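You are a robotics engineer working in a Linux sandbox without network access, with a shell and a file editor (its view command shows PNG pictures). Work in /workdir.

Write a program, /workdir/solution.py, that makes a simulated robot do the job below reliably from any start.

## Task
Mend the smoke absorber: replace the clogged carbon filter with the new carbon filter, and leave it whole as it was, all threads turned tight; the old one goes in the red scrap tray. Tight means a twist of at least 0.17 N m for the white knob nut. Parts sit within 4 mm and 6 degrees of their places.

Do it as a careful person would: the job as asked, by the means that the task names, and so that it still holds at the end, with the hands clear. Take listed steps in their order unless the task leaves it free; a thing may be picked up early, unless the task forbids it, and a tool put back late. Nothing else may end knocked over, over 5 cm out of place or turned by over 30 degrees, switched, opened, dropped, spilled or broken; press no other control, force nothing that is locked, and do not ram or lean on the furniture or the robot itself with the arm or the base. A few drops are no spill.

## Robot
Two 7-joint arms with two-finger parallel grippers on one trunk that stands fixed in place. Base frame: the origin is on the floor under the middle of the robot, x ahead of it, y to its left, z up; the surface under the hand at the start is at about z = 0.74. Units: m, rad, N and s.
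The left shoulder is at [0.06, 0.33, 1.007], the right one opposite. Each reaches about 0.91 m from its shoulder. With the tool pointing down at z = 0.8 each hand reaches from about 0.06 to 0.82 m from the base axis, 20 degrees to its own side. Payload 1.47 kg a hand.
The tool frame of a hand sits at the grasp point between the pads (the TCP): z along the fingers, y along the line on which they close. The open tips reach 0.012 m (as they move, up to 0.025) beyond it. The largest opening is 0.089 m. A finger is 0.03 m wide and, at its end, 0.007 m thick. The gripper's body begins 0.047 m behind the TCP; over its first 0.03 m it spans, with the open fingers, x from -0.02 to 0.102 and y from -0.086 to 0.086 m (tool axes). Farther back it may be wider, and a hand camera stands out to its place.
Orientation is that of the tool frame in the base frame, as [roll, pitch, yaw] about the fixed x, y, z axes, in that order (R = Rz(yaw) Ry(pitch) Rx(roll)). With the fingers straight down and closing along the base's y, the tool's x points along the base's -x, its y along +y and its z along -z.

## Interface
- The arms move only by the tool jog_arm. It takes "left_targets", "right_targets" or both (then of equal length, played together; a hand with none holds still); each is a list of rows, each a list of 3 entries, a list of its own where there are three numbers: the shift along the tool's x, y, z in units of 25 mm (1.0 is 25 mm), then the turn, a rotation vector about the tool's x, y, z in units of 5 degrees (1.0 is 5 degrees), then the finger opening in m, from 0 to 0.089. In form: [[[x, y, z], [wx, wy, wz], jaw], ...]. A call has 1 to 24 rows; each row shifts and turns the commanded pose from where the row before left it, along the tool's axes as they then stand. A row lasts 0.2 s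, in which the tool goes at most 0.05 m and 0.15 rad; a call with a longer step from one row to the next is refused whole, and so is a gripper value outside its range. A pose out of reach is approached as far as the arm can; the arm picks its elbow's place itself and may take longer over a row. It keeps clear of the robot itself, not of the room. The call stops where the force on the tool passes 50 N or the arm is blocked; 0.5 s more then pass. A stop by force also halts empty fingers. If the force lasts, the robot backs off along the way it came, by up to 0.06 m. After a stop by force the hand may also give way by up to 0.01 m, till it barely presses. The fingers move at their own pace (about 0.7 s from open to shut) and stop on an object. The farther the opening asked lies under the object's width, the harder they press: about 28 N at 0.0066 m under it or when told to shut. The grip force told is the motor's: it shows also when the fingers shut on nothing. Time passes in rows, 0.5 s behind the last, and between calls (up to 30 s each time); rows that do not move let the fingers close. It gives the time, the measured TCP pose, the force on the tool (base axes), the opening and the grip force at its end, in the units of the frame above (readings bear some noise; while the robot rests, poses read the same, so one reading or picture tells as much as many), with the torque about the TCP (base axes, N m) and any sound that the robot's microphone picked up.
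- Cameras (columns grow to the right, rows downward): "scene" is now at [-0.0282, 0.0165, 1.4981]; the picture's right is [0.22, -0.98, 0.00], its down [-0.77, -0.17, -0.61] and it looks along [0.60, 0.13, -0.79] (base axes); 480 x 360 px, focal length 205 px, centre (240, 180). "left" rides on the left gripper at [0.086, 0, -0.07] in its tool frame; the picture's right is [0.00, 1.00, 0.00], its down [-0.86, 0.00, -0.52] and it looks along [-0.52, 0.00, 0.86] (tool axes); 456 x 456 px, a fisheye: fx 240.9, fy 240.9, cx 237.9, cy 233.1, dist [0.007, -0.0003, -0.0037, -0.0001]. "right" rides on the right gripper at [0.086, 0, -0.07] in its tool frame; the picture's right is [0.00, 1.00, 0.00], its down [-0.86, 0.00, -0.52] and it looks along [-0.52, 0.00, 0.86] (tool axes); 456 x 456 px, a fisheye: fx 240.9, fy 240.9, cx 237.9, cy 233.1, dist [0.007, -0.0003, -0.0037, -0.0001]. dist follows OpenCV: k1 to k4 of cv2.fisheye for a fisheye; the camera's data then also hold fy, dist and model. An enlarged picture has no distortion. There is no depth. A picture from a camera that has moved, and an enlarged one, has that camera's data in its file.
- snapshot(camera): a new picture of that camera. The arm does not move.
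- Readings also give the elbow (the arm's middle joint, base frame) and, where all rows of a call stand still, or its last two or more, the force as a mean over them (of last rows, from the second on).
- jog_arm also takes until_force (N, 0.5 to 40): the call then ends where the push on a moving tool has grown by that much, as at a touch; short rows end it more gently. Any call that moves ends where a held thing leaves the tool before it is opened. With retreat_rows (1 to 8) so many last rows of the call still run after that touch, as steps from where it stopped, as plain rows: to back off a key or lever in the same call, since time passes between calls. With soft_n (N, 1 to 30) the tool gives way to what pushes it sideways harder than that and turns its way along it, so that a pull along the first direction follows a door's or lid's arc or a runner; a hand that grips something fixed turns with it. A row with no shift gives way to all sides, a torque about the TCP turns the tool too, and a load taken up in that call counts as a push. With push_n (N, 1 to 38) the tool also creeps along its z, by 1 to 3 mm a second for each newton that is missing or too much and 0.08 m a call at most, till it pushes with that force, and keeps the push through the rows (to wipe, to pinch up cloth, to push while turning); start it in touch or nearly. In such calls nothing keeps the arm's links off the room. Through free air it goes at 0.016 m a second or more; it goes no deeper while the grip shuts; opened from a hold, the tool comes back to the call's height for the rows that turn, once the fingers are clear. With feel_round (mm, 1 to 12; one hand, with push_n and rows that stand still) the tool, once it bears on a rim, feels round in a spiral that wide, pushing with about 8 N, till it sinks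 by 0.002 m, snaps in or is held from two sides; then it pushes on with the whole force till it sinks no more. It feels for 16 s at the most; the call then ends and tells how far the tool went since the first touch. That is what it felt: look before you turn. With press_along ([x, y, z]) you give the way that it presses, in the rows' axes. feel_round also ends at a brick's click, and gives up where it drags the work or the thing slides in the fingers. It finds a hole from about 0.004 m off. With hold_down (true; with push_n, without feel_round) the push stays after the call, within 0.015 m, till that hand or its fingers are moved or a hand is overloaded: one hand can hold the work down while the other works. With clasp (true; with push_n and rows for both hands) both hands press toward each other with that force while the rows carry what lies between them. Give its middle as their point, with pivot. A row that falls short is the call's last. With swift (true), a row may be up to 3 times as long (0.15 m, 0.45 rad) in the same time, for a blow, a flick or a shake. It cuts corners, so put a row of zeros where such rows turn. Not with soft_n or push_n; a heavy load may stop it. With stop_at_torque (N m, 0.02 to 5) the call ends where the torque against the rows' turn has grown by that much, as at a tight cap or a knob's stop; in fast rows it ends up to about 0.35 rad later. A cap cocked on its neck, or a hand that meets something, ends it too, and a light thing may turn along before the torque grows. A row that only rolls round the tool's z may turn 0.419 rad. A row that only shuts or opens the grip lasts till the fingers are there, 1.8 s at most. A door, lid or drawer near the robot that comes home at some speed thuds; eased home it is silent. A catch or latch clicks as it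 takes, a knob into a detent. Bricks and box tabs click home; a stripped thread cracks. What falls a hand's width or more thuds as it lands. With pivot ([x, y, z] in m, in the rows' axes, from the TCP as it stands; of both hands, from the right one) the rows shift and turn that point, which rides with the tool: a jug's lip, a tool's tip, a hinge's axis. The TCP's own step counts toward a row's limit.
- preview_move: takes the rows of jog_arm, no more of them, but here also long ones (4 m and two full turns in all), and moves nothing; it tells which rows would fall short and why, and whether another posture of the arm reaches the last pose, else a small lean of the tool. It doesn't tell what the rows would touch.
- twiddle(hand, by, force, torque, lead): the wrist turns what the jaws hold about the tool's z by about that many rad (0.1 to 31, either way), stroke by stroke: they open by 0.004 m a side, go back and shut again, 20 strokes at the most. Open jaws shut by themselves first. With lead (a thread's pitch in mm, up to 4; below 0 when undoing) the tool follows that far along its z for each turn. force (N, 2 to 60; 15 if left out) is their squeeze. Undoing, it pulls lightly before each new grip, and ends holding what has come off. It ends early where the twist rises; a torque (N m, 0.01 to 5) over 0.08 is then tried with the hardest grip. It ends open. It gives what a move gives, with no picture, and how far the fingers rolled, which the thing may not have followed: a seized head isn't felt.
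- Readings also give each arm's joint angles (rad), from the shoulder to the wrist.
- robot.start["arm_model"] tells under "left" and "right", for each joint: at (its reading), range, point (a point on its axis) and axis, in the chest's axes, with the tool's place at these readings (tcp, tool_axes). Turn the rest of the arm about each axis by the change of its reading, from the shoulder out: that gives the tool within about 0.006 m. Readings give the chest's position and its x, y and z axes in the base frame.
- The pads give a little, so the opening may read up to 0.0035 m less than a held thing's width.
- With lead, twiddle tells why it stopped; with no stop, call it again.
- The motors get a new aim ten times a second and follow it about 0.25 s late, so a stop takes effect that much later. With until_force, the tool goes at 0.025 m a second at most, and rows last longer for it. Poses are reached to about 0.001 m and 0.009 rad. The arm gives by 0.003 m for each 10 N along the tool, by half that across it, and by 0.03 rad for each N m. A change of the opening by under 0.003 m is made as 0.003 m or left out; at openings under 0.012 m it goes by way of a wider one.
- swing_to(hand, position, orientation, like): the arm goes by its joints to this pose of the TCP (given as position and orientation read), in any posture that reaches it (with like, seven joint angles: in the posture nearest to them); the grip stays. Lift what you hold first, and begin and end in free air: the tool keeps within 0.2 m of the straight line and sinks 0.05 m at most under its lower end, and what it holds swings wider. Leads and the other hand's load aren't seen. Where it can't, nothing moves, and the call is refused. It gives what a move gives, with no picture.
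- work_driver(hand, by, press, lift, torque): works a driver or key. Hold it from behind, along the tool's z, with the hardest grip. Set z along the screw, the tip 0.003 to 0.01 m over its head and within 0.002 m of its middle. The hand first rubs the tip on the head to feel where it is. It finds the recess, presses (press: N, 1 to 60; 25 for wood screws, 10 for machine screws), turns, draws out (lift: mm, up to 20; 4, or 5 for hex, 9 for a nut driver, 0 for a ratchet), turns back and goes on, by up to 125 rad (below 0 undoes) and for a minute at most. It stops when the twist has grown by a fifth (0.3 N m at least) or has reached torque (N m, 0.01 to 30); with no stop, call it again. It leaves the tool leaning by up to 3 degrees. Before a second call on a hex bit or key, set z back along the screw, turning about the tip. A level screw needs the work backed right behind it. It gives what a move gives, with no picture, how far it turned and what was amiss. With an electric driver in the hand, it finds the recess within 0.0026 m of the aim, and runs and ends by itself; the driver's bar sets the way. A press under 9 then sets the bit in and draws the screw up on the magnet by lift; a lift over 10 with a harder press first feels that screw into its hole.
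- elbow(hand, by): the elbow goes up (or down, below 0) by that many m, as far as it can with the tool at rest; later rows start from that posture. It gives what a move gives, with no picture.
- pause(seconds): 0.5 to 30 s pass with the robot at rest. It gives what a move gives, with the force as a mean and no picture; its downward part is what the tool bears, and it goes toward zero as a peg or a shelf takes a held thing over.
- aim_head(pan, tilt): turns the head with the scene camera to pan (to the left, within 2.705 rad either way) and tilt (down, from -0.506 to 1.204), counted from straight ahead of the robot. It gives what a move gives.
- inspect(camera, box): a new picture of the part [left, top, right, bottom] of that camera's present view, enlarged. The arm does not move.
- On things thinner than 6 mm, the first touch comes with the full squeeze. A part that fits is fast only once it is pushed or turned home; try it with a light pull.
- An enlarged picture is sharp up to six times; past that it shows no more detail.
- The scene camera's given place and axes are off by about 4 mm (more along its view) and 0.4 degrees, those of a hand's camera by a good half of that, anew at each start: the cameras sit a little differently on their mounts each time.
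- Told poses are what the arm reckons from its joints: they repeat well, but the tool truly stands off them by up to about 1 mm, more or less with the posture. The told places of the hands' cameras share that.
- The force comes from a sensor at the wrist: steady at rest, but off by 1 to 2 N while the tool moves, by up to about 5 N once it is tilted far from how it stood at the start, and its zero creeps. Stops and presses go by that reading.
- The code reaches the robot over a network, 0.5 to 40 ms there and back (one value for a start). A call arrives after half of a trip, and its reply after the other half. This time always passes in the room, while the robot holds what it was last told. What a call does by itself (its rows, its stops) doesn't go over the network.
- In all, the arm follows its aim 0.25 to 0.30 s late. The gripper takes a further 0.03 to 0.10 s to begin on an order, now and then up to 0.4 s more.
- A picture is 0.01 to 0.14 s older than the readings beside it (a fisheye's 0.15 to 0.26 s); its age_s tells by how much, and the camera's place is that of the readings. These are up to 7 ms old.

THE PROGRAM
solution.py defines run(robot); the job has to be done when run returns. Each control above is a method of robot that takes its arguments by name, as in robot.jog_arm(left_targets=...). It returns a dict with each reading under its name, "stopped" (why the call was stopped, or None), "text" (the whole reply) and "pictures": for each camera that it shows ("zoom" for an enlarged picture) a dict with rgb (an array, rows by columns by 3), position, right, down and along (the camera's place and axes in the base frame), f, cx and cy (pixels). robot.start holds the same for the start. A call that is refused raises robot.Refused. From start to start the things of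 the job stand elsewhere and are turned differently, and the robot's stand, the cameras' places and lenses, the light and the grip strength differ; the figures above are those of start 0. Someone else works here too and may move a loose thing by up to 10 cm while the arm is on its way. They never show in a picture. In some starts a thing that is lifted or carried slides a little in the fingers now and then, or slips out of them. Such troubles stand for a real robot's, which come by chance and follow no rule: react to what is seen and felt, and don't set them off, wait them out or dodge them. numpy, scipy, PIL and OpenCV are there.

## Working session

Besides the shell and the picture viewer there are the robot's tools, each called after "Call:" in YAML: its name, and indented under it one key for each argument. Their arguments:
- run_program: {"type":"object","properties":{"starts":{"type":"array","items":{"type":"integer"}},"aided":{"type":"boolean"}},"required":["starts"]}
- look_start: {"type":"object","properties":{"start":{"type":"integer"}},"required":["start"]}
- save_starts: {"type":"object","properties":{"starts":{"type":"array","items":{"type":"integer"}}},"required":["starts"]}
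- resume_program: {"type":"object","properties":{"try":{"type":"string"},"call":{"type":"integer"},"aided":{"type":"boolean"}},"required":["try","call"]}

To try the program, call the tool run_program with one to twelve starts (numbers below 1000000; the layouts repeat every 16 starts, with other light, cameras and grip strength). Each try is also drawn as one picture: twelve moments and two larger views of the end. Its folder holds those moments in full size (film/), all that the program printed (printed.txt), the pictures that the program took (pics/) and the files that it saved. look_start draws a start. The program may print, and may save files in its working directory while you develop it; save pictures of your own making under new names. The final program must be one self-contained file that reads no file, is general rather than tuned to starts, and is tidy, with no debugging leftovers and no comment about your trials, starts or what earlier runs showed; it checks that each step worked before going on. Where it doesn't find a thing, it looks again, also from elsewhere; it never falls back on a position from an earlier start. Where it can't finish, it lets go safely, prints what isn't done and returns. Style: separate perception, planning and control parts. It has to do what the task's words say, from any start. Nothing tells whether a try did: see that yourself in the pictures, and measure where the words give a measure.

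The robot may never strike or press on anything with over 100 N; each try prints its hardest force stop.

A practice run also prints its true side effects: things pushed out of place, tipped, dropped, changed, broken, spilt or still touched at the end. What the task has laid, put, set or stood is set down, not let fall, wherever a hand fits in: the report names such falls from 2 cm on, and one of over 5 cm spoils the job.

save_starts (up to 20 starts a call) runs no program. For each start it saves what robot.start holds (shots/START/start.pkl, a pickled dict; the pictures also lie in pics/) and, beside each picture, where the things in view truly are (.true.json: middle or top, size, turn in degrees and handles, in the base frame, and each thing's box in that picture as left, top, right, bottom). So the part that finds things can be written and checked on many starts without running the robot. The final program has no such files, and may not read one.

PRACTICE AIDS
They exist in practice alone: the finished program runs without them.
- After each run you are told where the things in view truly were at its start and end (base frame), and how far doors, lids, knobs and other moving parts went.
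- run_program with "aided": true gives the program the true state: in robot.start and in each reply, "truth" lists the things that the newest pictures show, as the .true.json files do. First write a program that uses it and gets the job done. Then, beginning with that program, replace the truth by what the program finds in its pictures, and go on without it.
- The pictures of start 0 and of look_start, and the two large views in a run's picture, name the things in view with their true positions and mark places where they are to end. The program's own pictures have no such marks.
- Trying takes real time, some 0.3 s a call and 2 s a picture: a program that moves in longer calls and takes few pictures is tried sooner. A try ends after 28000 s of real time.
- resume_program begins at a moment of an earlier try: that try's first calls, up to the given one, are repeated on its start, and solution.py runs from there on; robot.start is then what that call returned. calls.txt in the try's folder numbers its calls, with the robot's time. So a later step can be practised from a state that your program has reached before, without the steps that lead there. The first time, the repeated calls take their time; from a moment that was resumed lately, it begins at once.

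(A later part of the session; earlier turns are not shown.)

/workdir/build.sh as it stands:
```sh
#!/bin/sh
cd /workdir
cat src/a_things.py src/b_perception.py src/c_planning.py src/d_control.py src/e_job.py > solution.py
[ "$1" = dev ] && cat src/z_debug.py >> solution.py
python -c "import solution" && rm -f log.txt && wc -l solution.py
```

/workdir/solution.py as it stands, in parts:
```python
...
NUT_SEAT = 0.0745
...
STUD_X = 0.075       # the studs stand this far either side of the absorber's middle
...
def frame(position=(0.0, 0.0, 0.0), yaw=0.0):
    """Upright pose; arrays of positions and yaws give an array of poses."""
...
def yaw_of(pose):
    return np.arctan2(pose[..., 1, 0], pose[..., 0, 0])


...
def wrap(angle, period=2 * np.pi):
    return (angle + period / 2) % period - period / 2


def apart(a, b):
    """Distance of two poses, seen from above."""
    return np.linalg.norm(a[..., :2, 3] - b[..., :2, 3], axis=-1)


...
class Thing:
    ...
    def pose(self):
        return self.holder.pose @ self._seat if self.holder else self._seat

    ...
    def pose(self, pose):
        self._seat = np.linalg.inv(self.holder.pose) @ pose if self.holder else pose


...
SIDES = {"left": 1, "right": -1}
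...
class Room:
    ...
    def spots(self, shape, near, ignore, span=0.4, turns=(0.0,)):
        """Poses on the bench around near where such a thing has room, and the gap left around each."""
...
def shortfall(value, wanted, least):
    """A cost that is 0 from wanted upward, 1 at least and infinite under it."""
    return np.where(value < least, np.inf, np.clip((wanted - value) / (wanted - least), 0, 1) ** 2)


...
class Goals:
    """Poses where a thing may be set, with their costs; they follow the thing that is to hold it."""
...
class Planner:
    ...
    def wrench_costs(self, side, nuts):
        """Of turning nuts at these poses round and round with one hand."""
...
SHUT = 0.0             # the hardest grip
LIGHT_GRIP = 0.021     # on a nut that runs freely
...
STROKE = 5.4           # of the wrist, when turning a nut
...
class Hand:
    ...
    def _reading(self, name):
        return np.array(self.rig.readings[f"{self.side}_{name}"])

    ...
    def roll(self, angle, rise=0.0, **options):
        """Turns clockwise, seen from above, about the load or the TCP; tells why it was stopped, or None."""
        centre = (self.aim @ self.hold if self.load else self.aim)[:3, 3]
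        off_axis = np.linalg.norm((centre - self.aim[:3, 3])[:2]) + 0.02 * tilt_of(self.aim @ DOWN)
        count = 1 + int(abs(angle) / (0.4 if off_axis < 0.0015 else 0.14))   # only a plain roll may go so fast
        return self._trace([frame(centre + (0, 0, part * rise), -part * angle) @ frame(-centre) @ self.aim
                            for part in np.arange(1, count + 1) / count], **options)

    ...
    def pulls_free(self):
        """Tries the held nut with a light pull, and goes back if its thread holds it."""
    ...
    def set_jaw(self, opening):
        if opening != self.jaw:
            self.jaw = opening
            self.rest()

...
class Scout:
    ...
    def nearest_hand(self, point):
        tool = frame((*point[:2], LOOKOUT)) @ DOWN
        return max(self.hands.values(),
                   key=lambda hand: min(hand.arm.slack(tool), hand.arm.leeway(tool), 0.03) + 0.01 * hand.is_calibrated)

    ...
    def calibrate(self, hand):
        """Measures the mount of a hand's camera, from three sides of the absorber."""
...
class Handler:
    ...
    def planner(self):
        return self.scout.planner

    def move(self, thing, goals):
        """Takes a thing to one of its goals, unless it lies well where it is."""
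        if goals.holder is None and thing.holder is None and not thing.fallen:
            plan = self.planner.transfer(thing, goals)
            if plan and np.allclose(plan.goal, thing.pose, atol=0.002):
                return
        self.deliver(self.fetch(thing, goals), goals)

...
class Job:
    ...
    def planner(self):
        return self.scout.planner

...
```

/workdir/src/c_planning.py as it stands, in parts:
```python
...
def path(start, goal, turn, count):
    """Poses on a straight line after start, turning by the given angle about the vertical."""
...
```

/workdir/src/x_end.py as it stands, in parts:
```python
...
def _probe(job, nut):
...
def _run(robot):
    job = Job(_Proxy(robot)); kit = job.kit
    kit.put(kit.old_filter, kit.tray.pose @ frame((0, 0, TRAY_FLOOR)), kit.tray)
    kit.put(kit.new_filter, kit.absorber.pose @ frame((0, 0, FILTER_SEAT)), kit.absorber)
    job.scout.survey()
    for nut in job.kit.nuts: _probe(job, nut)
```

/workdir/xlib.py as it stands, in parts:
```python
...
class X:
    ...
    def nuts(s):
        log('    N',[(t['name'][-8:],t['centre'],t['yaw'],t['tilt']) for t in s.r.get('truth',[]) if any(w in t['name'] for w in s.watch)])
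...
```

View /workdir/runs/031_start204/film.png

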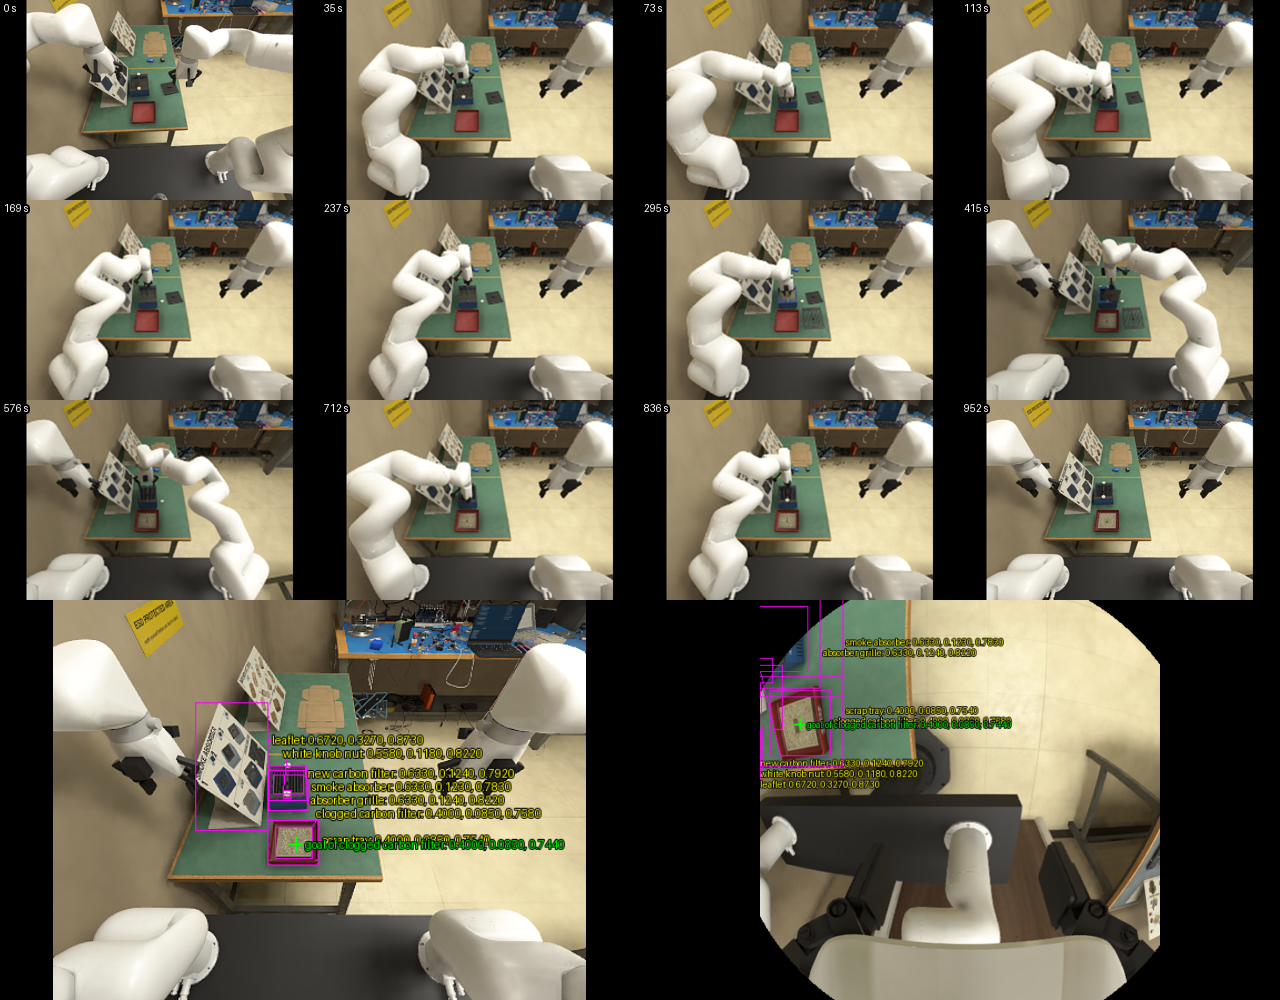

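```bash
cd /workdir && python - <<'EOF'
p='/workdir/src/x_end.py'
s=open(p).read()
s=s.replace("""    for nut in job.kit.nuts: _probe(job, nut)
""","""    ab = kit.absorber
    job.scout.calibrate(job.scout.nearest_hand(ab.middle))
    poses, gaps = job.planner.room.spots(ab.shape, ab.pose, (ab,), 0.2, np.radians(np.arange(-90, 91, 15)))
    costs = 6 * apart(poses, ab.pose) + 0.5 * abs(wrap(yaw_of(poses) - yaw_of(ab.pose))) + 3 * shortfall(gaps, 0.025, 0.008)
    for end in (-1, 1):
        costs += np.min([job.planner.wrench_costs(side, poses @ frame((end * STUD_X, 0, NUT_SEAT))) for side in SIDES], axis=0)
    job.handler.move(ab, Goals(poses, costs=costs))
    for nut in job.kit.nuts: _probe(job, nut)
""")
open(p,'w').write(s)
EOF
./build.sh dev && cat src/x_model.py src/x_end.py >> solution.py && python -c "import solution" && rm -f log.txt
ls runs/031_start204/pics | head -8; ls runs/031_start204/pics | wc -l
python - <<'EOF'
import glob
for d in sorted(glob.glob('/workdir/runs/031_*')):
    L=[l.split() for l in open(d+'/calls.txt') if l[0].isdigit()]
    ch={'jog_arm':'.','swing_to':'s','inspect':'I','twiddle':'T','aim_head':'H','pause':'p','snapshot':'S'}
    s=''.join(ch.get(l[3],'?') for l in L)
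    import re
    s=re.sub(r'\.{5,}',lambda m:f'({len(m.group())})',s)
    print(d[-3:],len(L),s.count('I'),s)
EOF
```

```text
2143 solution.py
000_left.json
000_left.png
000_right.json
000_right.png
000_scene.json
000_scene.png
009_scene.json
009_scene.png
144
200 425 46 ssssssHpSIss.Is.Iss.Is.Iss(10)s..Issss.Is.Iss.I.s.I.I(38)I(6)I.ssss.I.I(38)I(7)Iss..I(7)I(6)Issss..I(7)I..I(6)Is.I(7)I..I(6)Issss.I(7)I..I....s..I.ssss.I(7)I..I..I(8)sss..I.I(31)TTTT(5)sss.Iss(7)I..I..I(8)sss..I.I(31)TTTT....s..I(10)s..Iss
201 446 52 ssssHpSIss.Is.Iss.Is.I(11)s..I.s.I.I(38)I(6)Is.I.I(38)I(6)Issss.Is.Iss.Is.I(7)I(6)Issss..I(7)I..I(6)Is.I(7)I..I(6)Issss.I(7)I..I....s..I.sss.I(7)I..I..I(8)sss..I.I(31)TTTT....s..I(7)I..I..I(10)I(7)Is.I(7)I..I..I(8)sss..I.I(31)TTTT....s..I(10)s..Iss
202 440 47 sssssHpSIss.Is.Is.Isss.Is.Iss(10)s..Issss.Is.Iss.I.s.I.I(38)I(6)I.ssss.I.I(39)I(6)Issss..I(7)I(6)Iss.I(7)I..I(6)Is.I(7)I..I(6)Iss.I(7)I..I....s..I.s.I(7)I..I..I(9)sss..I.I(31)TTTT....ssss.I(7)I..I..I(27)s..I.I(31)TTTT....s..Iss(10)s..Iss
203 392 43 sssssHpSIss.Is.Iss.Is.I(10)s..I.s.I.I(38)I(6)Is.I.I(39)I(6)Is..I(7)I(7)Is.I(7)I..I(6)Is.I(7)I..I(6)Is.I(7)I..I(6)s..I.s.I(7)I..I..I(8)sss..I.I(31)TTTT....s..I(7)I..I..I(8)s..I.I(31)TTTT....s..I(11)s..Iss
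204 519 68 ssssHpSIss.Is.Iss.Is.I(10)s..I.s.I.I(39)I(6)Is.I.I(38)I(6)Is..I(7)I(7)Is.I(7)I..I(6)Issss.Is.Iss.Iss.I(6)sss.Is.Iss.Is.Is.Iss.Issss..Is.Iss.Iss(8)I..I(6)I..I(5)s..Iss.I(7)I..I...ssss.Is.Iss.Is.Is.Iss.Issss..Is.Iss.Is(8)I..I(5)s..I.ssss.I(7)I..I..I(8)s..I.I(31)TTTT....ss..I(7)I..I..I(8)sss..I.I(31)TTTT....s..I(10)s..Isss
205 412 46 sssssHpSIss.Is.Iss.Is.I(10)s..I.s.I.I(38)I(6)Issss.Is.Iss.I.s.I.I(39)I(6)Issss..I(7)I(6)Is.I(7)I..I(6)Is.I(7)I..I(6)Is.I(7)I..I....s..I.s.I(7)I..I..I(9)sss..I.I(31)TTTT....ssss.I(7)I..I..I(8)s..I.I(31)TTTT....ssss..I(11)s..Iss
206 428 49 sssHpSIss.Is.Iss.Is.I(10)s..I.s.I.I(38)I(6)Isss.I.I(39)I(6)Iss..I(7)I(6)Is.I(7)I..I(6)Is.I(7)I..I(6)Is.I(7)I..I....s..I.s.I(7)I..I..I(8)sss..I.I(31)TTTT....ss..I(7)I..I..I(9)I(7)Is.Is(7)I..I..I(8)sss..I.I(31)TTTT....s..I(10)s..Iss
207 406 46 sssHpSIss.Is.Iss.Is.I(10)s..I.s.I.I(38)I(6)Is.I.I(38)I(6)Iss..I(7)I(6)Is.I(7)I..I(6)Isss.Is.Iss.Is.Iss(7)I..I(6)Issss.I(7)I..I....s..I.ss.I(7)I..I..I(8)sss..I.I(31)TTTT....s..I(7)I..I..I(10)s..I.I(31)TTTT....s..I(10)s..Iss
208 392 44 sssHpSIss.Is.Is.Isss.Iss.I(10)s..I.s.I.I(38)I(6)Is.I.I(38)I(5)Is..I(7)I(6)Is.I(7)I..I(6)Is.I(7)I..I(6)Is.I(7)I..I....s..I.s.I(7)I..I..I(8)s.s..I.I(31)TTTT....ss..I(6)I..I..I(8)sss..I.I(31)TTTT....s..I(11)s..Iss
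209 419 46 ssssssHpSIss.Is.Iss.Is.I(10)s..Issss.Is.Iss.I.s.I.I(38)I(6)Is.I.I(38)I(7)Issss.I(7)I(6)Issss..I(7)I..I(6)Is.I(7)I..I(6)Issss.I(7)I..I....s..I.ssss.I(7)I..I..I(8)sss..I.I(31)TTTT....s..I(7)I..I..I(9)sss..I.I(31)TTTT....ssss.I(10)s..Iss
210 418 46 sssssHpSIss.Is.Iss.Is.I(11)s..Issss.Is.Iss.I.s.I.I(38)I(6)I.ssss.I.I(38)I(6)Isss..I(7)I(6)Issss..I(7)I..I(6)Is.I(7)I..I(6)Issss.I(7)I..I....s..I.s.I(7)I..I..I(9)sss..I.I(31)TTTT(5)sss.I(7)I..I..I(8)s..I.I(31)TTTT....s..I(11)s..Iss
211 402 46 ssssHpSIss.Is.Iss.Is.I(10)s..I.s.I.I(38)I(6)Is.I.I(38)I(6)Is..I(7)I(6)Issss.Is.Iss.Is.I(7)I..I(6)Is.I(7)I..I(6)Issss.I(7)I..I....s..I.s.I(7)I..I..I(8)s..I.I(31)TTTT....s..I(7)I..I..I(8)sss..I.I(31)TTTT....s..I(10)s..Iss
```

Call:
resume_program:
  try: "031_start210"
  call: 418
  aided: true

```text
start 210: the program ran to its end; ended at 886 s after 114 calls; force stops 0; side effects: none; picture: runs/036_start210/film.png
truly, at the start (base frame, m): smoke absorber middle [0.696, -0.044, 0.783], turned -53.0 degrees; new carbon filter middle [0.438, -0.094, 0.754], turned -102.0 degrees; absorber grille middle [0.696, -0.044, 0.822], turned -53.0 degrees; white knob nut middle [0.651, 0.016, 0.822], turned -53.0 degrees; white knob nut middle [0.742, -0.104, 0.822], turned -53.0 degrees; clogged carbon filter middle [0.696, -0.044, 0.792], turned -53.0 degrees; red scrap tray top [0.45, 0.085, 0.744], turned 0.0 degrees; scrap tray middle [0.45, 0.085, 0.754], turned 0.0 degrees; leaflet middle [0.622, 0.32, 0.873], turned 1.0 degrees
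truly, at the end (base frame, m): smoke absorber middle [0.657, -0.063, 0.783], turned -53.0 degrees; new carbon filter middle [0.658, -0.063, 0.792], turned -53.0 degrees; absorber grille middle [0.657, -0.064, 0.822], turned -53.0 degrees; white knob nut middle [0.612, -0.003, 0.822], turned -103.0 degrees; white knob nut middle [0.702, -0.123, 0.822], turned 104.0 degrees; clogged carbon filter middle [0.451, 0.086, 0.758], turned -90.0 degrees; red scrap tray top [0.45, 0.085, 0.744], turned 0.0 degrees; scrap tray middle [0.45, 0.085, 0.754], turned 0.0 degrees; servo motor middle [1.034, -0.077, 0.75], turned 12.0 degrees; pulse tester middle [1.035, 0.04, 0.75], turned 80.0 degrees; leaflet middle [0.622, 0.32, 0.873], turned 1.0 degrees
truly, parts that move: brown kit box inner wall turns from 90 (shut) to 0 (open) degrees: 0 at the start, 0 to 0 on the way, 0 at the end
first nut at [0.612, -0.003, 0.822] [0.815, 0.83] turn from the absorber -46 tilt 0
  end twist about 0.33 0.05/38 0.04/34 0.07/31 0.09/26 0.10/23 0.12/19 0.22/14 0.22/11 0.20/7 0.28/4 0.33/1 0.41/-2 0.31/-4 0.30/-4 0.13/-4
second nut at [0.702, -0.123, 0.822] [0.815, 0.83] turn from the absorber 156 tilt 0
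  end twist about 0.38 0.08/34 0.06/30 0.12/26 0.17/22 0.16/19 0.22/16 0.24/12 0.25/9 0.38/6 0.36/4 0.41/1 0.35/1 0.28/1 0.25/1 0.21/1
```

```bash
cd /workdir && cat > pm.py <<'EOF'
import sys,glob,os
from PIL import Image, ImageDraw
def sheet(items,out,cols=6,size=250):
    rows=(len(items)+cols-1)//cols
    im=Image.new('RGB',(cols*size,rows*size))
    for i,(p,t) in enumerate(items):
        a=Image.open(p).convert('RGB'); a.thumbnail((size,size)); im.paste(a,((i%cols)*size,(i//cols)*size))
        ImageDraw.Draw(im).text(((i%cols)*size+3,(i//cols)*size+3),t,fill=(255,255,0))
    im.save(out)
run=sys.argv[1]; lo,hi=int(sys.argv[2]),int(sys.argv[3])
P=[p for p in sorted(glob.glob(f'runs/{run}/pics/*.png')) if lo<=int(os.path.basename(p)[:3])<=hi]
print([os.path.basename(p) for p in P])
sheet([(p,os.path.basename(p)[:-4]) for p in P],sys.argv[4])
EOF
grep inspect runs/031_start204/calls.txt | awk '{printf "%s ",$1}'; echo; ls runs/031_start204/pics | grep png | tr '\n' ' '
```

```text
8 12 15 19 22 36 40 42 82 89 92 94 133 140 144 152 160 163 171 174 181 187 190 194 198 209 212 216 219 222 226 233 236 240 251 254 261 264 273 277 285 288 297 300 304 307 310 314 321 324 328 338 341 350 357 365 368 371 383 385 429 437 440 443 457 459 502 516 
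000_left.png 000_right.png 000_scene.png 009_scene.png 010_zoom.png 015_zoom.png 018_zoom.png 023_zoom.png 027_zoom.png 043_zoom.png 048_zoom.png 050_zoom.png 102_zoom.png 110_zoom.png 113_zoom.png 116_zoom.png 162_zoom.png 170_zoom.png 174_zoom.png 183_zoom.png 192_zoom.png 195_zoom.png 204_zoom.png 207_zoom.png 215_zoom.png 221_zoom.png 225_zoom.png 229_zoom.png 233_zoom.png 245_zoom.png 249_zoom.png 253_zoom.png 256_zoom.png 259_zoom.png 264_zoom.png 271_zoom.png 275_zoom.png 279_zoom.png 291_zoom.png 294_zoom.png 302_zoom.png 305_zoom.png 314_zoom.png 318_zoom.png 327_zoom.png 330_zoom.png 339_zoom.png 343_zoom.png 347_zoom.png 350_zoom.png 353_zoom.png 357_zoom.png 365_zoom.png 368_zoom.png 372_zoom.png 383_zoom.png 386_zoom.png 395_zoom.png 403_zoom.png 411_zoom.png 414_zoom.png 417_zoom.png 430_zoom.png 432_zoom.png 479_zoom.png 487_zoom.png 490_zoom.png 494_zoom.png 508_zoom.png 510_zoom.png 555_zoom.png 570_zoom.png 
```

```bash
cd /workdir && python pm.py 031_start204 229 403 m.png >/dev/null; for s in 201 206 202; do echo $s; ls runs/031_start$s/pics | grep png | tr '\n' ' ' | sed 's/_zoom.png//g'; echo; done
```

```text
201
000_left.png 000_right.png 000_scene.png 009_scene.png 010 015 018 023 027 045 050 052 102 110 113 116 162 169 176 179 184 187 196 204 211 220 223 231 234 243 246 253 260 269 272 280 287 295 298 301 316 318 366 374 377 380 392 400 403 412 415 418 432 435 481 495 
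206
000_left.png 000_right.png 000_scene.png 007_scene.png 008 012 016 021 025 042 046 049 099 107 113 115 163 170 176 185 192 196 205 208 215 219 228 231 238 241 250 253 262 266 275 278 281 296 298 346 355 358 361 372 380 383 393 396 399 413 415 461 476 
202
000_left.png 000_right.png 000_scene.png 010_scene.png 011 016 019 023 029 033 053 060 064 069 074 076 124 133 141 143 189 196 204 213 220 225 234 237 244 247 256 259 267 271 280 283 291 295 304 307 310 326 328 377 385 389 392 424 426 472 489 
```

View /workdir/m.png

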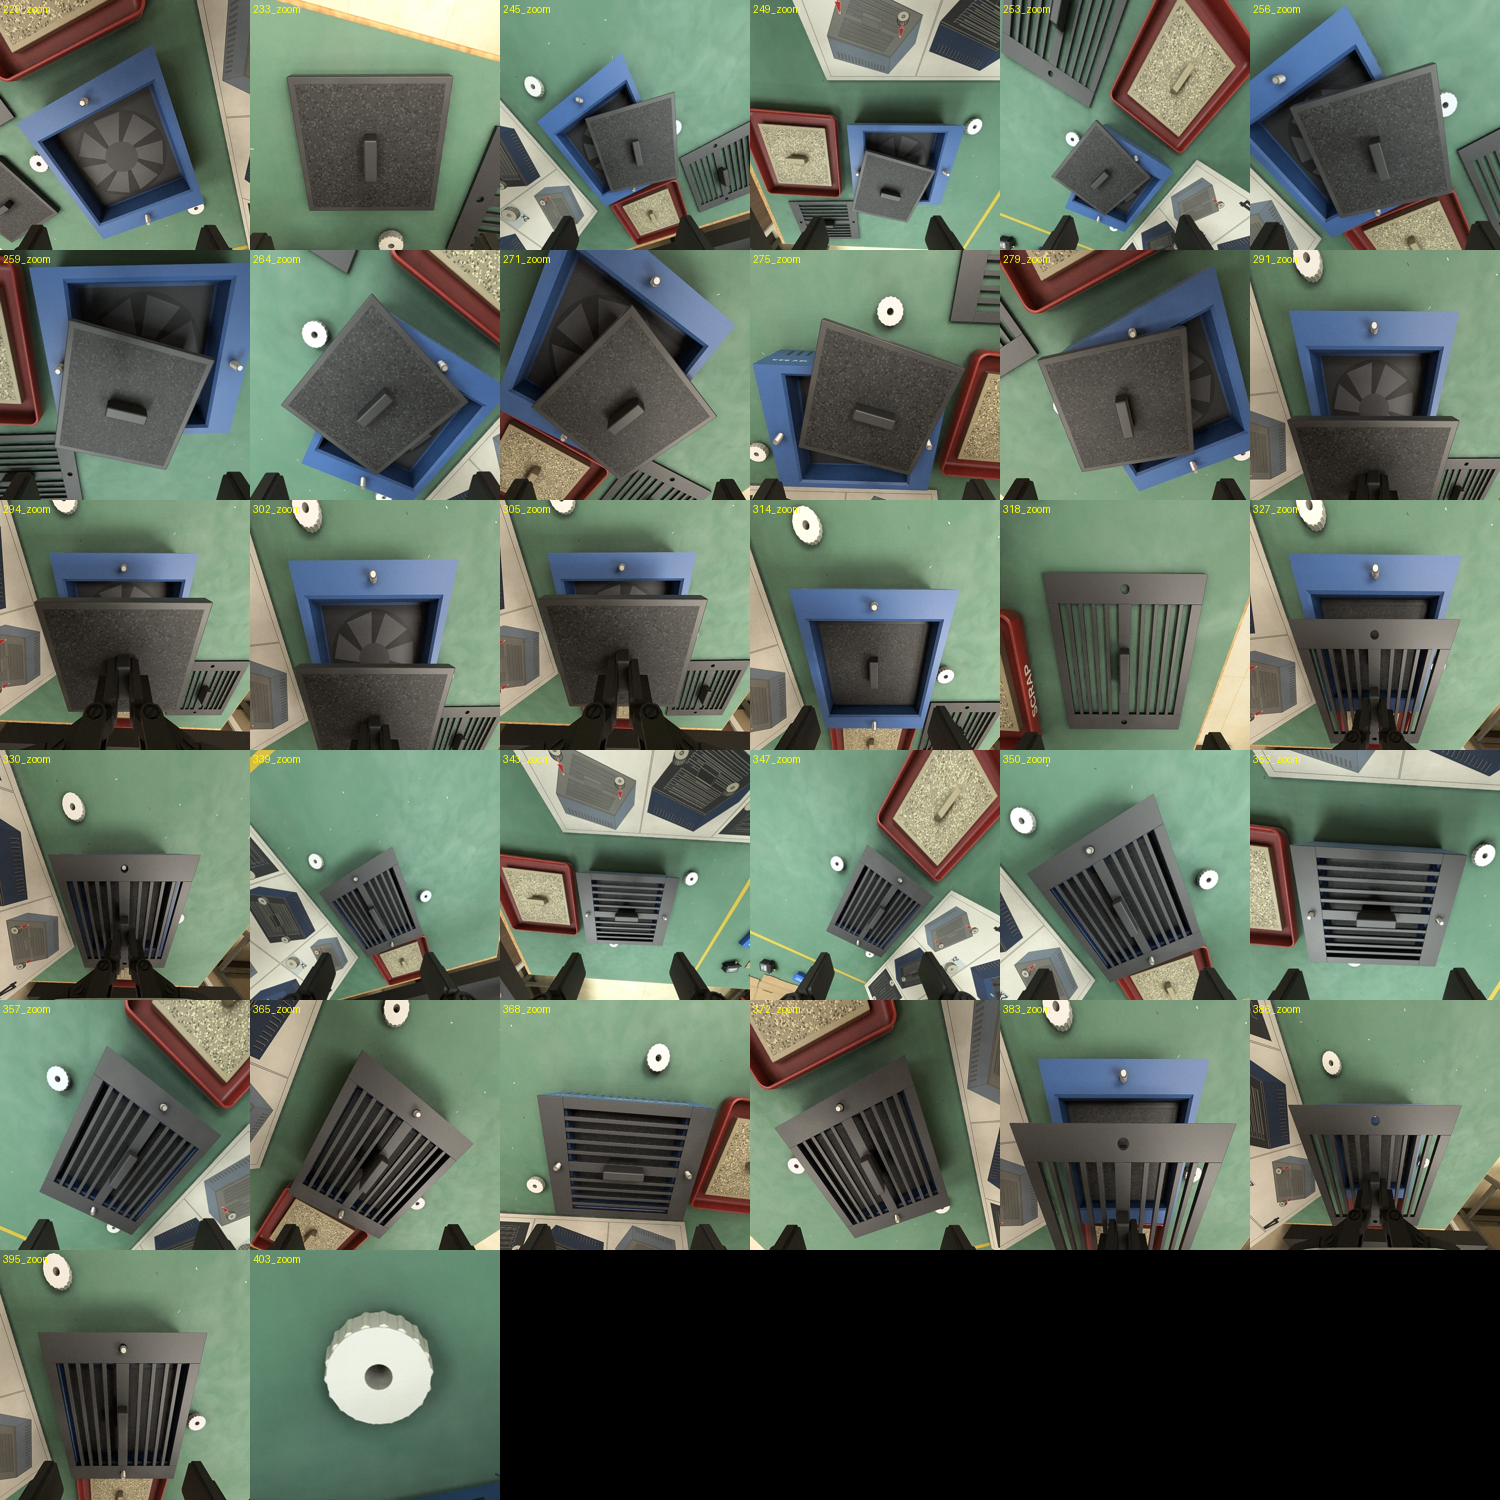

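```bash
cd /workdir && python - <<'EOF'
import sys
sys.argv=['pm','031_start201','0','0','/tmp/x.png']
exec(open('pm.py').read())
I=[]
for s,ns in ((201,(374,377,380,392,400,403,412,415,418,432,435,495)),(206,(355,358,361,372,380,383,393,396,399,413,415,476)),(202,(377,385,389,392,424,426))):
    I+=[(f'runs/031_start{s}/pics/{n}_zoom.png',f'{s}:{n}') for n in ns]
sheet(I,'m.png')
EOF
```

```text
['000_left.png', '000_right.png', '000_scene.png']
```

View /workdir/m.png

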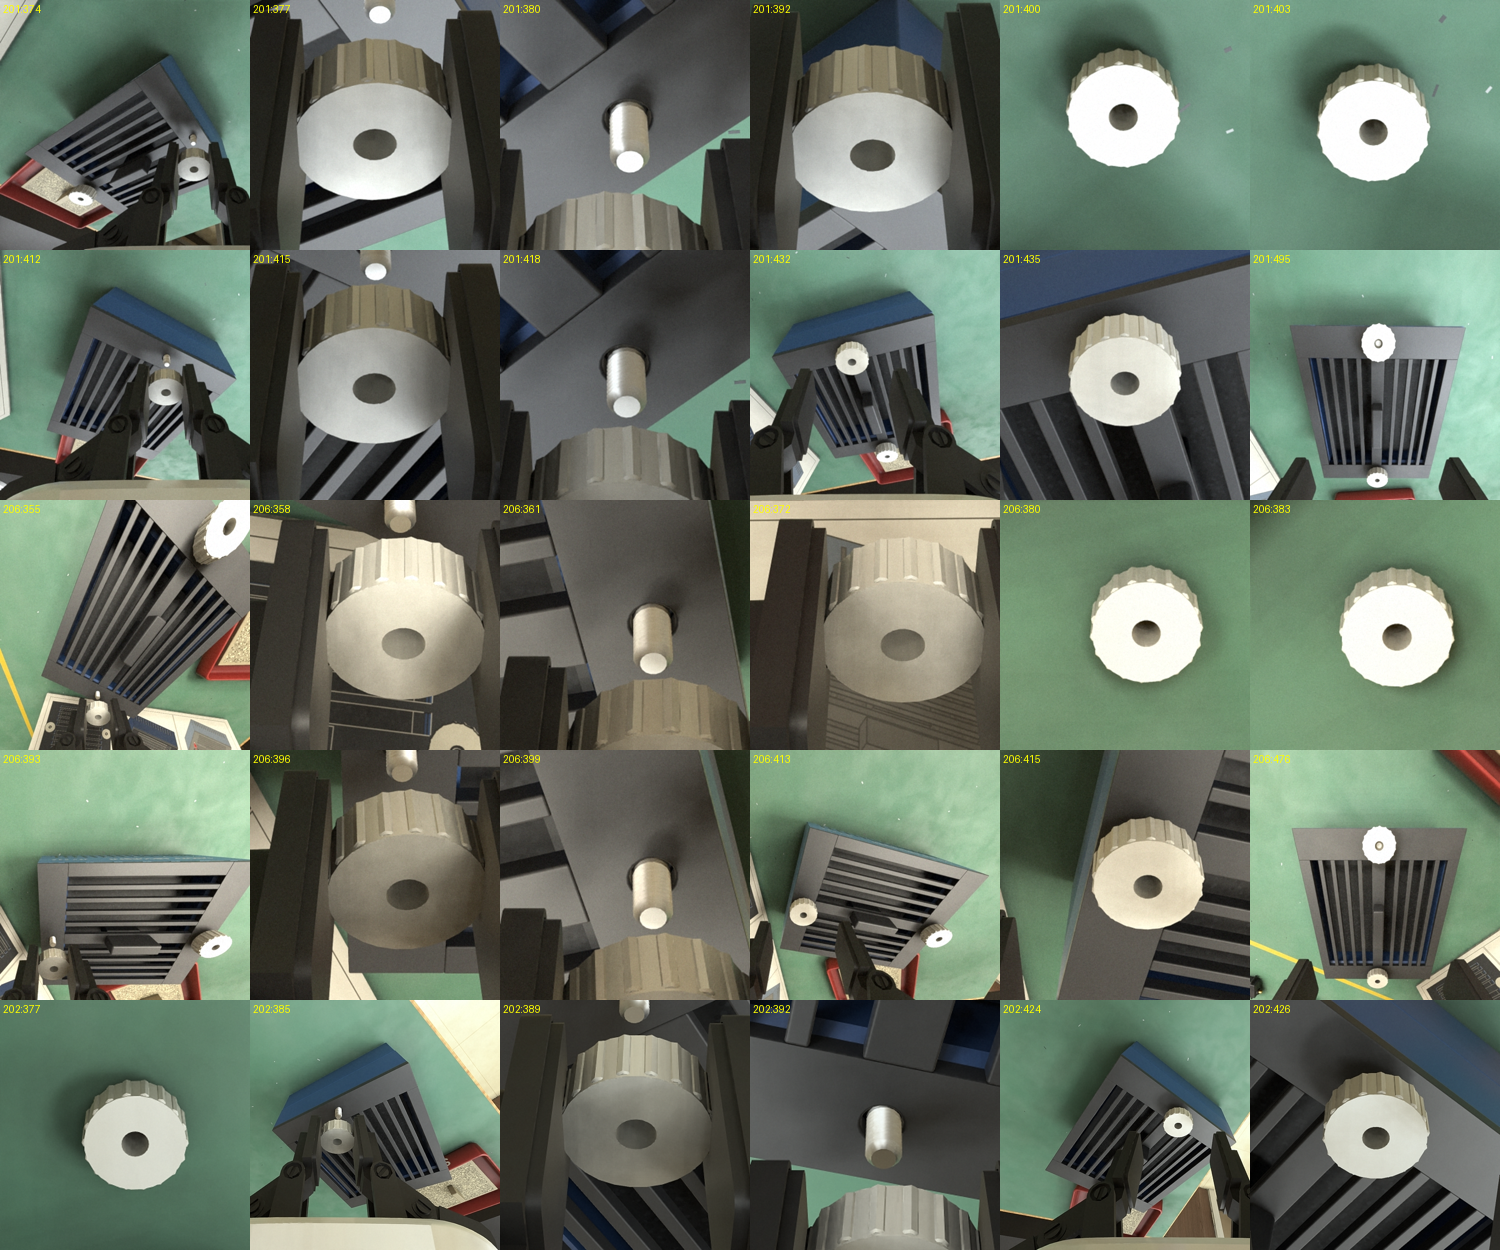

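```bash
cd /workdir && grep -E "^TROUBLE" runs/0{19,20,25,26,27,29,30}_*/log.txt | cut -d: -f2- | sort | uniq -c | sort -rn | head -20; for s in 201 206 202; do echo == $s; grep -n . runs/031_start$s/calls.txt | awk -F: '{print $2}' | awk 'NR>1{d=$2-p; printf "%s:%s(%.1f) ", $1, substr($4,1,3), d} {p=$2}' | tr ' ' '\n' | awk -F: -v lo=$([ $s = 201 ] && echo 330 || ([ $s = 206 ] && echo 312 || echo 340)) '$1>=lo && $1<=lo+45' | tr '\n' ' '; echo; done
```

```text
      6 TROUBLE in lift_off the new filter slipped out of the fingers
      5 TROUBLE in locate there is no clear way for the left hand
      5 TROUBLE in locate the smoke absorber is not at its place
      4 TROUBLE in locate swing_to was refused: it found no way there; nothing moved
      3 TROUBLE in lift_off the grille slipped out of the fingers
      2 TROUBLE in locate the second nut is not at its place
      2 TROUBLE in _pick the fingers missed the second nut
      2 TROUBLE in _pick the fingers missed the first nut
      1 TROUBLE in lower the smoke absorber slipped out of the fingers
      1 TROUBLE in lower the grille slipped out of the fingers
      1 TROUBLE in locate the grille has been moved
      1 TROUBLE in locate the first nut is not at its place
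      1 TROUBLE in line_up there is no way to bring the first nut to its place
      1 TROUBLE in line_up the second nut has slid in the fingers
      1 TROUBLE in line_up the first nut has slid in the fingers
      1 TROUBLE in line_up the clogged filter slipped out of the fingers
      1 TROUBLE in lift_off the clogged filter slipped out of the fingers
      1 TROUBLE in _pick the fingers missed the grille
      1 TROUBLE in _pick swing_to was refused: it found no way there; nothing moved
== 201
330:jog(1.1) 331:jog(0.8) 332:ins(0.0) 333:jog(1.5) 334:jog(0.7) 335:ins(0.1) 336:jog(0.7) 337:jog(2.1) 338:jog(1.3) 339:jog(3.3) 340:jog(1.2) 341:jog(0.7) 342:jog(2.0) 343:jog(5.3) 344:jog(2.2) 345:jog(0.7) 346:ins(0.1) 347:jog(0.8) 348:jog(0.8) 349:jog(4.9) 350:jog(1.0) 351:jog(1.7) 352:jog(1.0) 353:jog(0.7) 354:ins(0.1) 355:swi(1.4) 356:jog(0.7) 357:ins(0.0) 358:jog(1.0) 359:jog(0.8) 360:jog(5.3) 361:jog(1.0) 362:jog(5.3) 363:jog(2.1) 364:jog(0.8) 365:ins(0.0) 366:jog(1.1) 367:jog(0.7) 368:ins(0.0) 369:jog(1.9) 370:jog(0.8) 371:ins(0.0) 372:jog(0.8) 373:jog(1.9) 374:jog(1.3) 375:jog(3.3) 
== 206
312:jog(1.0) 313:jog(0.7) 314:ins(0.0) 315:jog(2.6) 316:jog(0.7) 317:ins(0.0) 318:jog(0.8) 319:jog(1.8) 320:jog(1.2) 321:jog(3.3) 322:jog(1.1) 323:jog(0.9) 324:jog(1.6) 325:jog(3.1) 326:jog(0.7) 327:ins(0.0) 328:jog(0.8) 329:jog(0.8) 330:jog(5.2) 331:jog(0.9) 332:jog(1.7) 333:jog(0.9) 334:jog(0.8) 335:ins(0.0) 336:swi(1.3) 337:jog(0.7) 338:ins(0.0) 339:swi(2.6) 340:jog(0.9) 341:jog(0.7) 342:jog(5.3) 343:jog(0.9) 344:jog(5.4) 345:jog(3.1) 346:jog(0.7) 347:ins(0.0) 348:jog(1.0) 349:jog(0.7) 350:ins(0.1) 351:jog(2.1) 352:jog(0.8) 353:ins(0.0) 354:jog(0.7) 355:jog(1.9) 356:jog(1.2) 357:jog(3.3) 
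== 202
340:ins(0.1) 341:jog(1.0) 342:jog(0.8) 343:ins(0.0) 344:jog(2.7) 345:jog(0.8) 346:ins(0.0) 347:jog(0.8) 348:jog(1.7) 349:jog(1.4) 350:jog(0.8) 351:jog(0.7) 352:jog(1.1) 353:jog(1.5) 354:jog(0.8) 355:jog(0.8) 356:jog(0.7) 357:jog(1.1) 358:jog(1.6) 359:jog(0.7) 360:jog(0.8) 361:jog(1.1) 362:jog(1.5) 363:jog(0.8) 364:jog(0.8) 365:jog(0.8) 366:jog(1.0) 367:jog(1.7) 368:jog(1.4) 369:jog(3.3) 370:jog(1.2) 371:jog(0.8) 372:jog(1.0) 373:jog(0.9) 374:swi(3.7) 375:jog(0.9) 376:jog(0.8) 377:ins(0.0) 378:jog(1.1) 379:ins(0.0) 380:jog(2.1) 381:jog(0.7) 382:jog(2.6) 383:jog(1.0) 384:jog(4.2) 385:jog(0.9) grep: runs/027_*/log.txt: No such file or directory
```

```bash
cd /workdir && cat > src/x_st.py <<'EOF'

class _Proxy:
    def __init__(self, robot):
        self._r = robot
        self.start = dict(robot.start)
        self.start.setdefault('arm_model', _MODEL)
        self.start['pictures'] = {s: robot.snapshot(camera=s)['pictures'][s] for s in SIDES}
    def __getattr__(self, name): return getattr(self._r, name)
def _run(robot):
    print([l for l in robot.start['text'].split('\n') if not l.startswith(('chest', 'head')) and 'joint' not in l and 'elbow' not in l])
    job = Job(_Proxy(robot))
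    hand = min(job.hands.values(), key=lambda h: h.gap); nut = job.kit.nuts[1]
    def show(what):
        T = robot.snapshot(camera=hand.side)['truth']
        n = min([t for t in T if t['name'] == 'white knob nut'], key=lambda t: np.linalg.norm(np.array(t['centre']) - hand.pose[:3, 3]))
        a = [t for t in T if t['name'] == 'smoke absorber'][0]
        rel = np.linalg.inv(frame(a['centre'], np.radians(a['yaw']))) @ [*n['centre'], 1]
        print(what, 'tcp', hand.pose[:3, 3] * 1e3, 'nut rel', rel[:2] * 1e3, 'foot', n['foot_top_z'], 'yaw', wrap(n['yaw'] - a['yaw'], 360), 'tilt', n['tilt'], 'F', hand._reading('force'), 'T', hand._reading('ft_torque')[2], 'gap', hand.gap)
    hand.jaw = SHUT
    show('lowered')
    hand.set_jaw(LIGHT_GRIP); show('light')
    z0 = hand.pose[2, 3]
    for k in range(6):
        hand.roll(STROKE / 6, -0.002 / 6); show(f'roll{k}')
    print('free', hand.pulls_free(), hand._reading('mean force')); show('pulled')
EOF
./build.sh dev && cat src/x_model.py src/x_st.py >> solution.py && python -c "import solution" && rm -f log.txt; grep -B3 -A8 "LOWERED.*nut (0.001" runs/030_start110/log.txt | cut -c1-250 | head -30
```

```text
2143 solution.py
LOWER right
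  271 450.0 jog_a r n1 p[ 589.2 -115.5  867.5] q3/7 [ 0.56 -2.51] w0.339 F[0.  0.9 0. ] T0.0 gap25.0 HELD err[ 0.09 -0.55] dz0.8 yaw21 tilt0 rel[ 0.22 -0.54 20.5 ]  
  272 451.8 jog_a r n9{'until_force': 3.0} p[ 589.1 -116.4  848.7] q3/7 [ 0.55 -2.49] w0.339 F[0.1 0.8 0.7] T-0.02 gap25.0 HELD err[0.19 0.35] dz0.6 yaw21 tilt0 rel[ 0.16  0.36 20.7 ] stopped in row 6 (right hand): the force on the tool changed by as
LOWERED True over-1.1 first nut (0.001,)
  273 453.1 jog_a r n1 p[ 589.1 -116.4  848.7] q3/7 [ 0.55 -2.49] w0.339 F[0.1 1.  0.2] T0.0 gap25.0 HELD err[0.23 0.37] dz0.5 yaw21 tilt0 rel[ 0.12  0.39 20.7 ]  
  274 456.5 jog_a r n14{'stop_at_torque': 0.2} p[ 589.5 -116.3  847.8] q3/7 [-0.36  2.55] w0.248 F[0.3 0.7 0.3] T0.01 gap25.0 HELD err[-0.27  0.54] dz0.4 yaw21 tilt0 rel[ 0.11  0.56 19.8 ]  
  275 457.6 jog_a r n3 p[ 588.9 -115.7  848.8] q3/7 [-0.36  2.55] w0.248 F[ 0.5  2.5 -6.9] T0.02 gap25.0 HELD err[ 0.37 -0.01] dz0.4 yaw21 tilt0 rel[ 0.1  -0.29 19.8 ]  
  276 458.4 jog_a r n1 p[ 588.9 -116.9  847.7] q3/7 [-0.36  2.55] w0.248 F[-2.4 -0.1 -1.9] T0.02 gap25.0 HELD err[0.35 0.13] dz0.5 yaw21 tilt0 rel[ 0.01 -0.17 19.7 ]  
  277 459.4 jog_a r n1 p[ 589.  -115.3  848.3] q3/7 [-0.36  2.55] w0.248 F[0.1 1.1 0.2] T0.0 gap35.5   
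  278 460.4 jog_a r n2 p[ 588.6 -116.   875.3] q3/7 [-0.37  2.56] w0.254 F[-0.2  1.  -0.2] T-0.01 gap35.5   
REACH_FOR first nut
LOCATE right first nut
--
LOWER left
  345 613.2 jog_a l n1 p[657.8  16.5 867.9] q3/7 [-0.62  2.44] w0.230 F[ 0.4 -0.2  0.2] T0.01 gap24.6 HELD err[-0.15 -0.93] dz-0.7 yaw73 tilt2 rel[-0.76  0.16 19.89]  
  346 615.2 jog_a l n10{'until_force': 3.0} p[658.   16.3 847.6] q3/7 [-0.61  2.44] w0.226 F[0.7 0.  0.8] T0.03 gap24.6 HELD err[-0.38 -0.75] dz0.6 yaw74 tilt0 rel[-0.48  0.07 19.6 ] stopped in row 7 (left hand): the force on the tool changed by as m
LOWERED True over-1.1 second nut (0.001,)
  347 616.5 jog_a l n1 p[657.9  16.4 847.5] q3/7 [-0.61  2.44] w0.227 F[ 0.7 -0.8 -1.7] T0.04 gap24.6 HELD err[-0.32 -0.76] dz0.7 yaw74 tilt0 rel[-0.52  0.12 19.5 ]  
  348 619.9 jog_a l n14{'stop_at_torque': 0.2} p[657.6  16.2 846.1] q3/7 [ 0.36 -2.61] w0.315 F[-3.  -0.9  0.1] T-0.02 gap24.6 HELD err[ 0.65 -0.69] dz1.1 yaw74 tilt0 rel[-0.76  0.15 18.09]  
  349 621.0 jog_a l n3 p[657.9  15.8 846.7] q3/7 [ 0.36 -2.61] w0.315 F[-1.3 -2.3 -7.6] T0.01 gap24.6 HELD err[ 0.39 -1.29] dz1.5 yaw74 tilt0 rel[-0.55 -0.46 18.7 ]  
  350 621.8 jog_a l n1 p[658.3  16.1 846.2] q3/7 [ 0.36 -2.61] w0.316 F[-0.7 -0.5 -4.3] T0.02 gap24.6 HELD err[ 0.96 -0.51] dz1.0 yaw74 tilt0 rel[-1.05  0.34 18.18]  
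  351 622.8 jog_a l n1 p[658.3  16.  846.8] q3/7 [ 0.36 -2.6 ] w0.317 F[ 0.4 -0.3  0.7] T0.0 gap35.5   
  352 624.0 jog_a l n2 p[658.1  16.2 875.9] q3/7 [ 0.37 -2.61] w0.315 F[ 0.3 -0.5  0.9] T0.0 gap35.5   
REACH_FOR second nut
LOCATE left second nut
```

Call:
resume_program:
  try: "031_start201"
  call: 337
  aided: true

```text
start 201: the program ran to its end; ended at 604 s after 19 calls; force stops 0; side effects: sa nut1 is still touched; picture: runs/037_start201/film.png
truly, at the start (base frame, m): smoke absorber middle [0.682, 0.062, 0.783], turned -5.0 degrees; new carbon filter middle [0.486, -0.11, 0.754], turned 170.0 degrees; absorber grille middle [0.682, 0.062, 0.822], turned -5.0 degrees; white knob nut middle [0.607, 0.068, 0.822], turned -5.0 degrees; white knob nut middle [0.756, 0.055, 0.822], turned -5.0 degrees; clogged carbon filter middle [0.682, 0.062, 0.792], turned -5.0 degrees; red scrap tray top [0.4, 0.085, 0.744], turned 0.0 degrees; leaflet middle [0.625, 0.364, 0.873], turned 1.0 degrees; scrap tray middle [0.4, 0.085, 0.754], turned 0.0 degrees
truly, at the end (base frame, m): smoke absorber middle [0.61, 0.093, 0.783], turned -5.0 degrees; new carbon filter middle [0.609, 0.093, 0.792], turned 175.0 degrees; absorber grille middle [0.609, 0.094, 0.822], turned -5.0 degrees; white knob nut middle [0.535, 0.099, 0.822], turned -85.0 degrees; white knob nut middle [0.682, 0.086, 0.835], turned -10.0 degrees; clogged carbon filter middle [0.4, 0.086, 0.758], turned 0.0 degrees; red scrap tray top [0.4, 0.085, 0.744], turned 0.0 degrees; leaflet middle [0.625, 0.364, 0.873], turned 1.0 degrees; scrap tray middle [0.4, 0.085, 0.754], turned 0.0 degrees; pulse tester middle [0.985, 0.04, 0.75], turned 80.0 degrees; servo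 motor middle [0.984, -0.077, 0.75], turned 12.0 degrees; brown kit box inner wall middle [1.073, -0.01, 0.741], turned to 0.0 degrees (shut 90.0, open 0.0)
truly, parts that move: brown kit box inner wall turns from 90 (shut) to 0 (open) degrees: 0 at the start, 0 to 0 on the way, 0 at the end; brown kit box wall top turns from 90 (shut) to 0 (open) degrees: -0 at the start, -0 to -0 on the way, -0 at the end; brown kit box left front ear turns from 90 (shut) to 0 (open) degrees: -0 at the start, -0 to -0 on the way, -0 at the end; brown kit box front wall turns from 90 (shut) to 0 (open) degrees: -0 at the start, -0 to -0 on the way, -0 at the end
['time_s: 595.2', 'left_position: [0.6831, 0.087, 0.8466]', 'left_orientation: [3.142, -0.002, 2.347]', 'left_force: [-0.2, 0.5, 0.9]', 'left_ft_torque: [-0.08, 0.0, 0.02]', 'left_finger_gap: 0.0239', 'left_gripper_force: 28.1', 'right_position: [0.3408, -0.3289, 1.1003]', 'right_orientation: [-3.14, 0.002, -0.002]', 'right_force: [0.3, -0.2, -0.3]', 'right_ft_torque: [0.02, 0.05, 0.0]', 'right_finger_gap: 0.0889', 'right_gripper_force: 0.0', "stopped in row 8 (left hand): the force on the tool changed by as much as was asked; the commanded pose now lies on the row's line, as far along as the tool got"]
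lowered tcp [683.1  87.  846.6] nut rel [72.25  0.3 ] foot [0.825, 0.84] yaw -56.0 tilt 0 F [-0.2  0.5  0.9] T 0.02 gap 0.0239
light tcp [683.1  87.  846.6] nut rel [72.25  0.3 ] foot [0.825, 0.84] yaw -56.0 tilt 0 F [-0.2  0.3  0.7] T 0.01 gap 0.0239
roll0 tcp [683.3  88.3 846.8] nut rel [73.16  1.38] foot [0.825, 0.84] yaw -107.0 tilt 0 F [0.  0.5 0.7] T 0.02 gap 0.0239
roll1 tcp [683.8  87.3 846.2] nut rel [74.24  0.47] foot [0.824, 0.84] yaw -159.0 tilt 0 F [0.1 0.1 1.4] T 0.01 gap 0.0239
roll2 tcp [683.4  87.3 845.5] nut rel [74.33 -0.52] foot [0.824, 0.839] yaw 150.0 tilt 1 F [ 1.  -0.3  0.2] T 0.02 gap 0.0239
roll3 tcp [683.7  87.7 845.7] nut rel [74.33 -0.52] foot [0.824, 0.839] yaw 98.0 tilt 1 F [ 2.  -0.1  0.6] T 0.02 gap 0.0239
roll4 tcp [683.7  87.6 846.3] nut rel [73.33 -0.61] foot [0.824, 0.84] yaw 47.0 tilt 0 F [0.5 0.5 2.7] T 0.02 gap 0.0239
roll5 tcp [683.8  87.4 846.2] nut rel [73.33 -0.61] foot [0.824, 0.84] yaw -5.0 tilt 1 F [2.1 0.5 2.5] T 0.01 gap 0.0239
free True [-0.39  0.48  0.32]
pulled tcp [682.7  87.  849.5] nut rel [72.34 -0.7 ] foot [0.828, 0.843] yaw -5.0 tilt 0 F [-0.4  0.6  0.4] T 0.01 gap 0.0239
```

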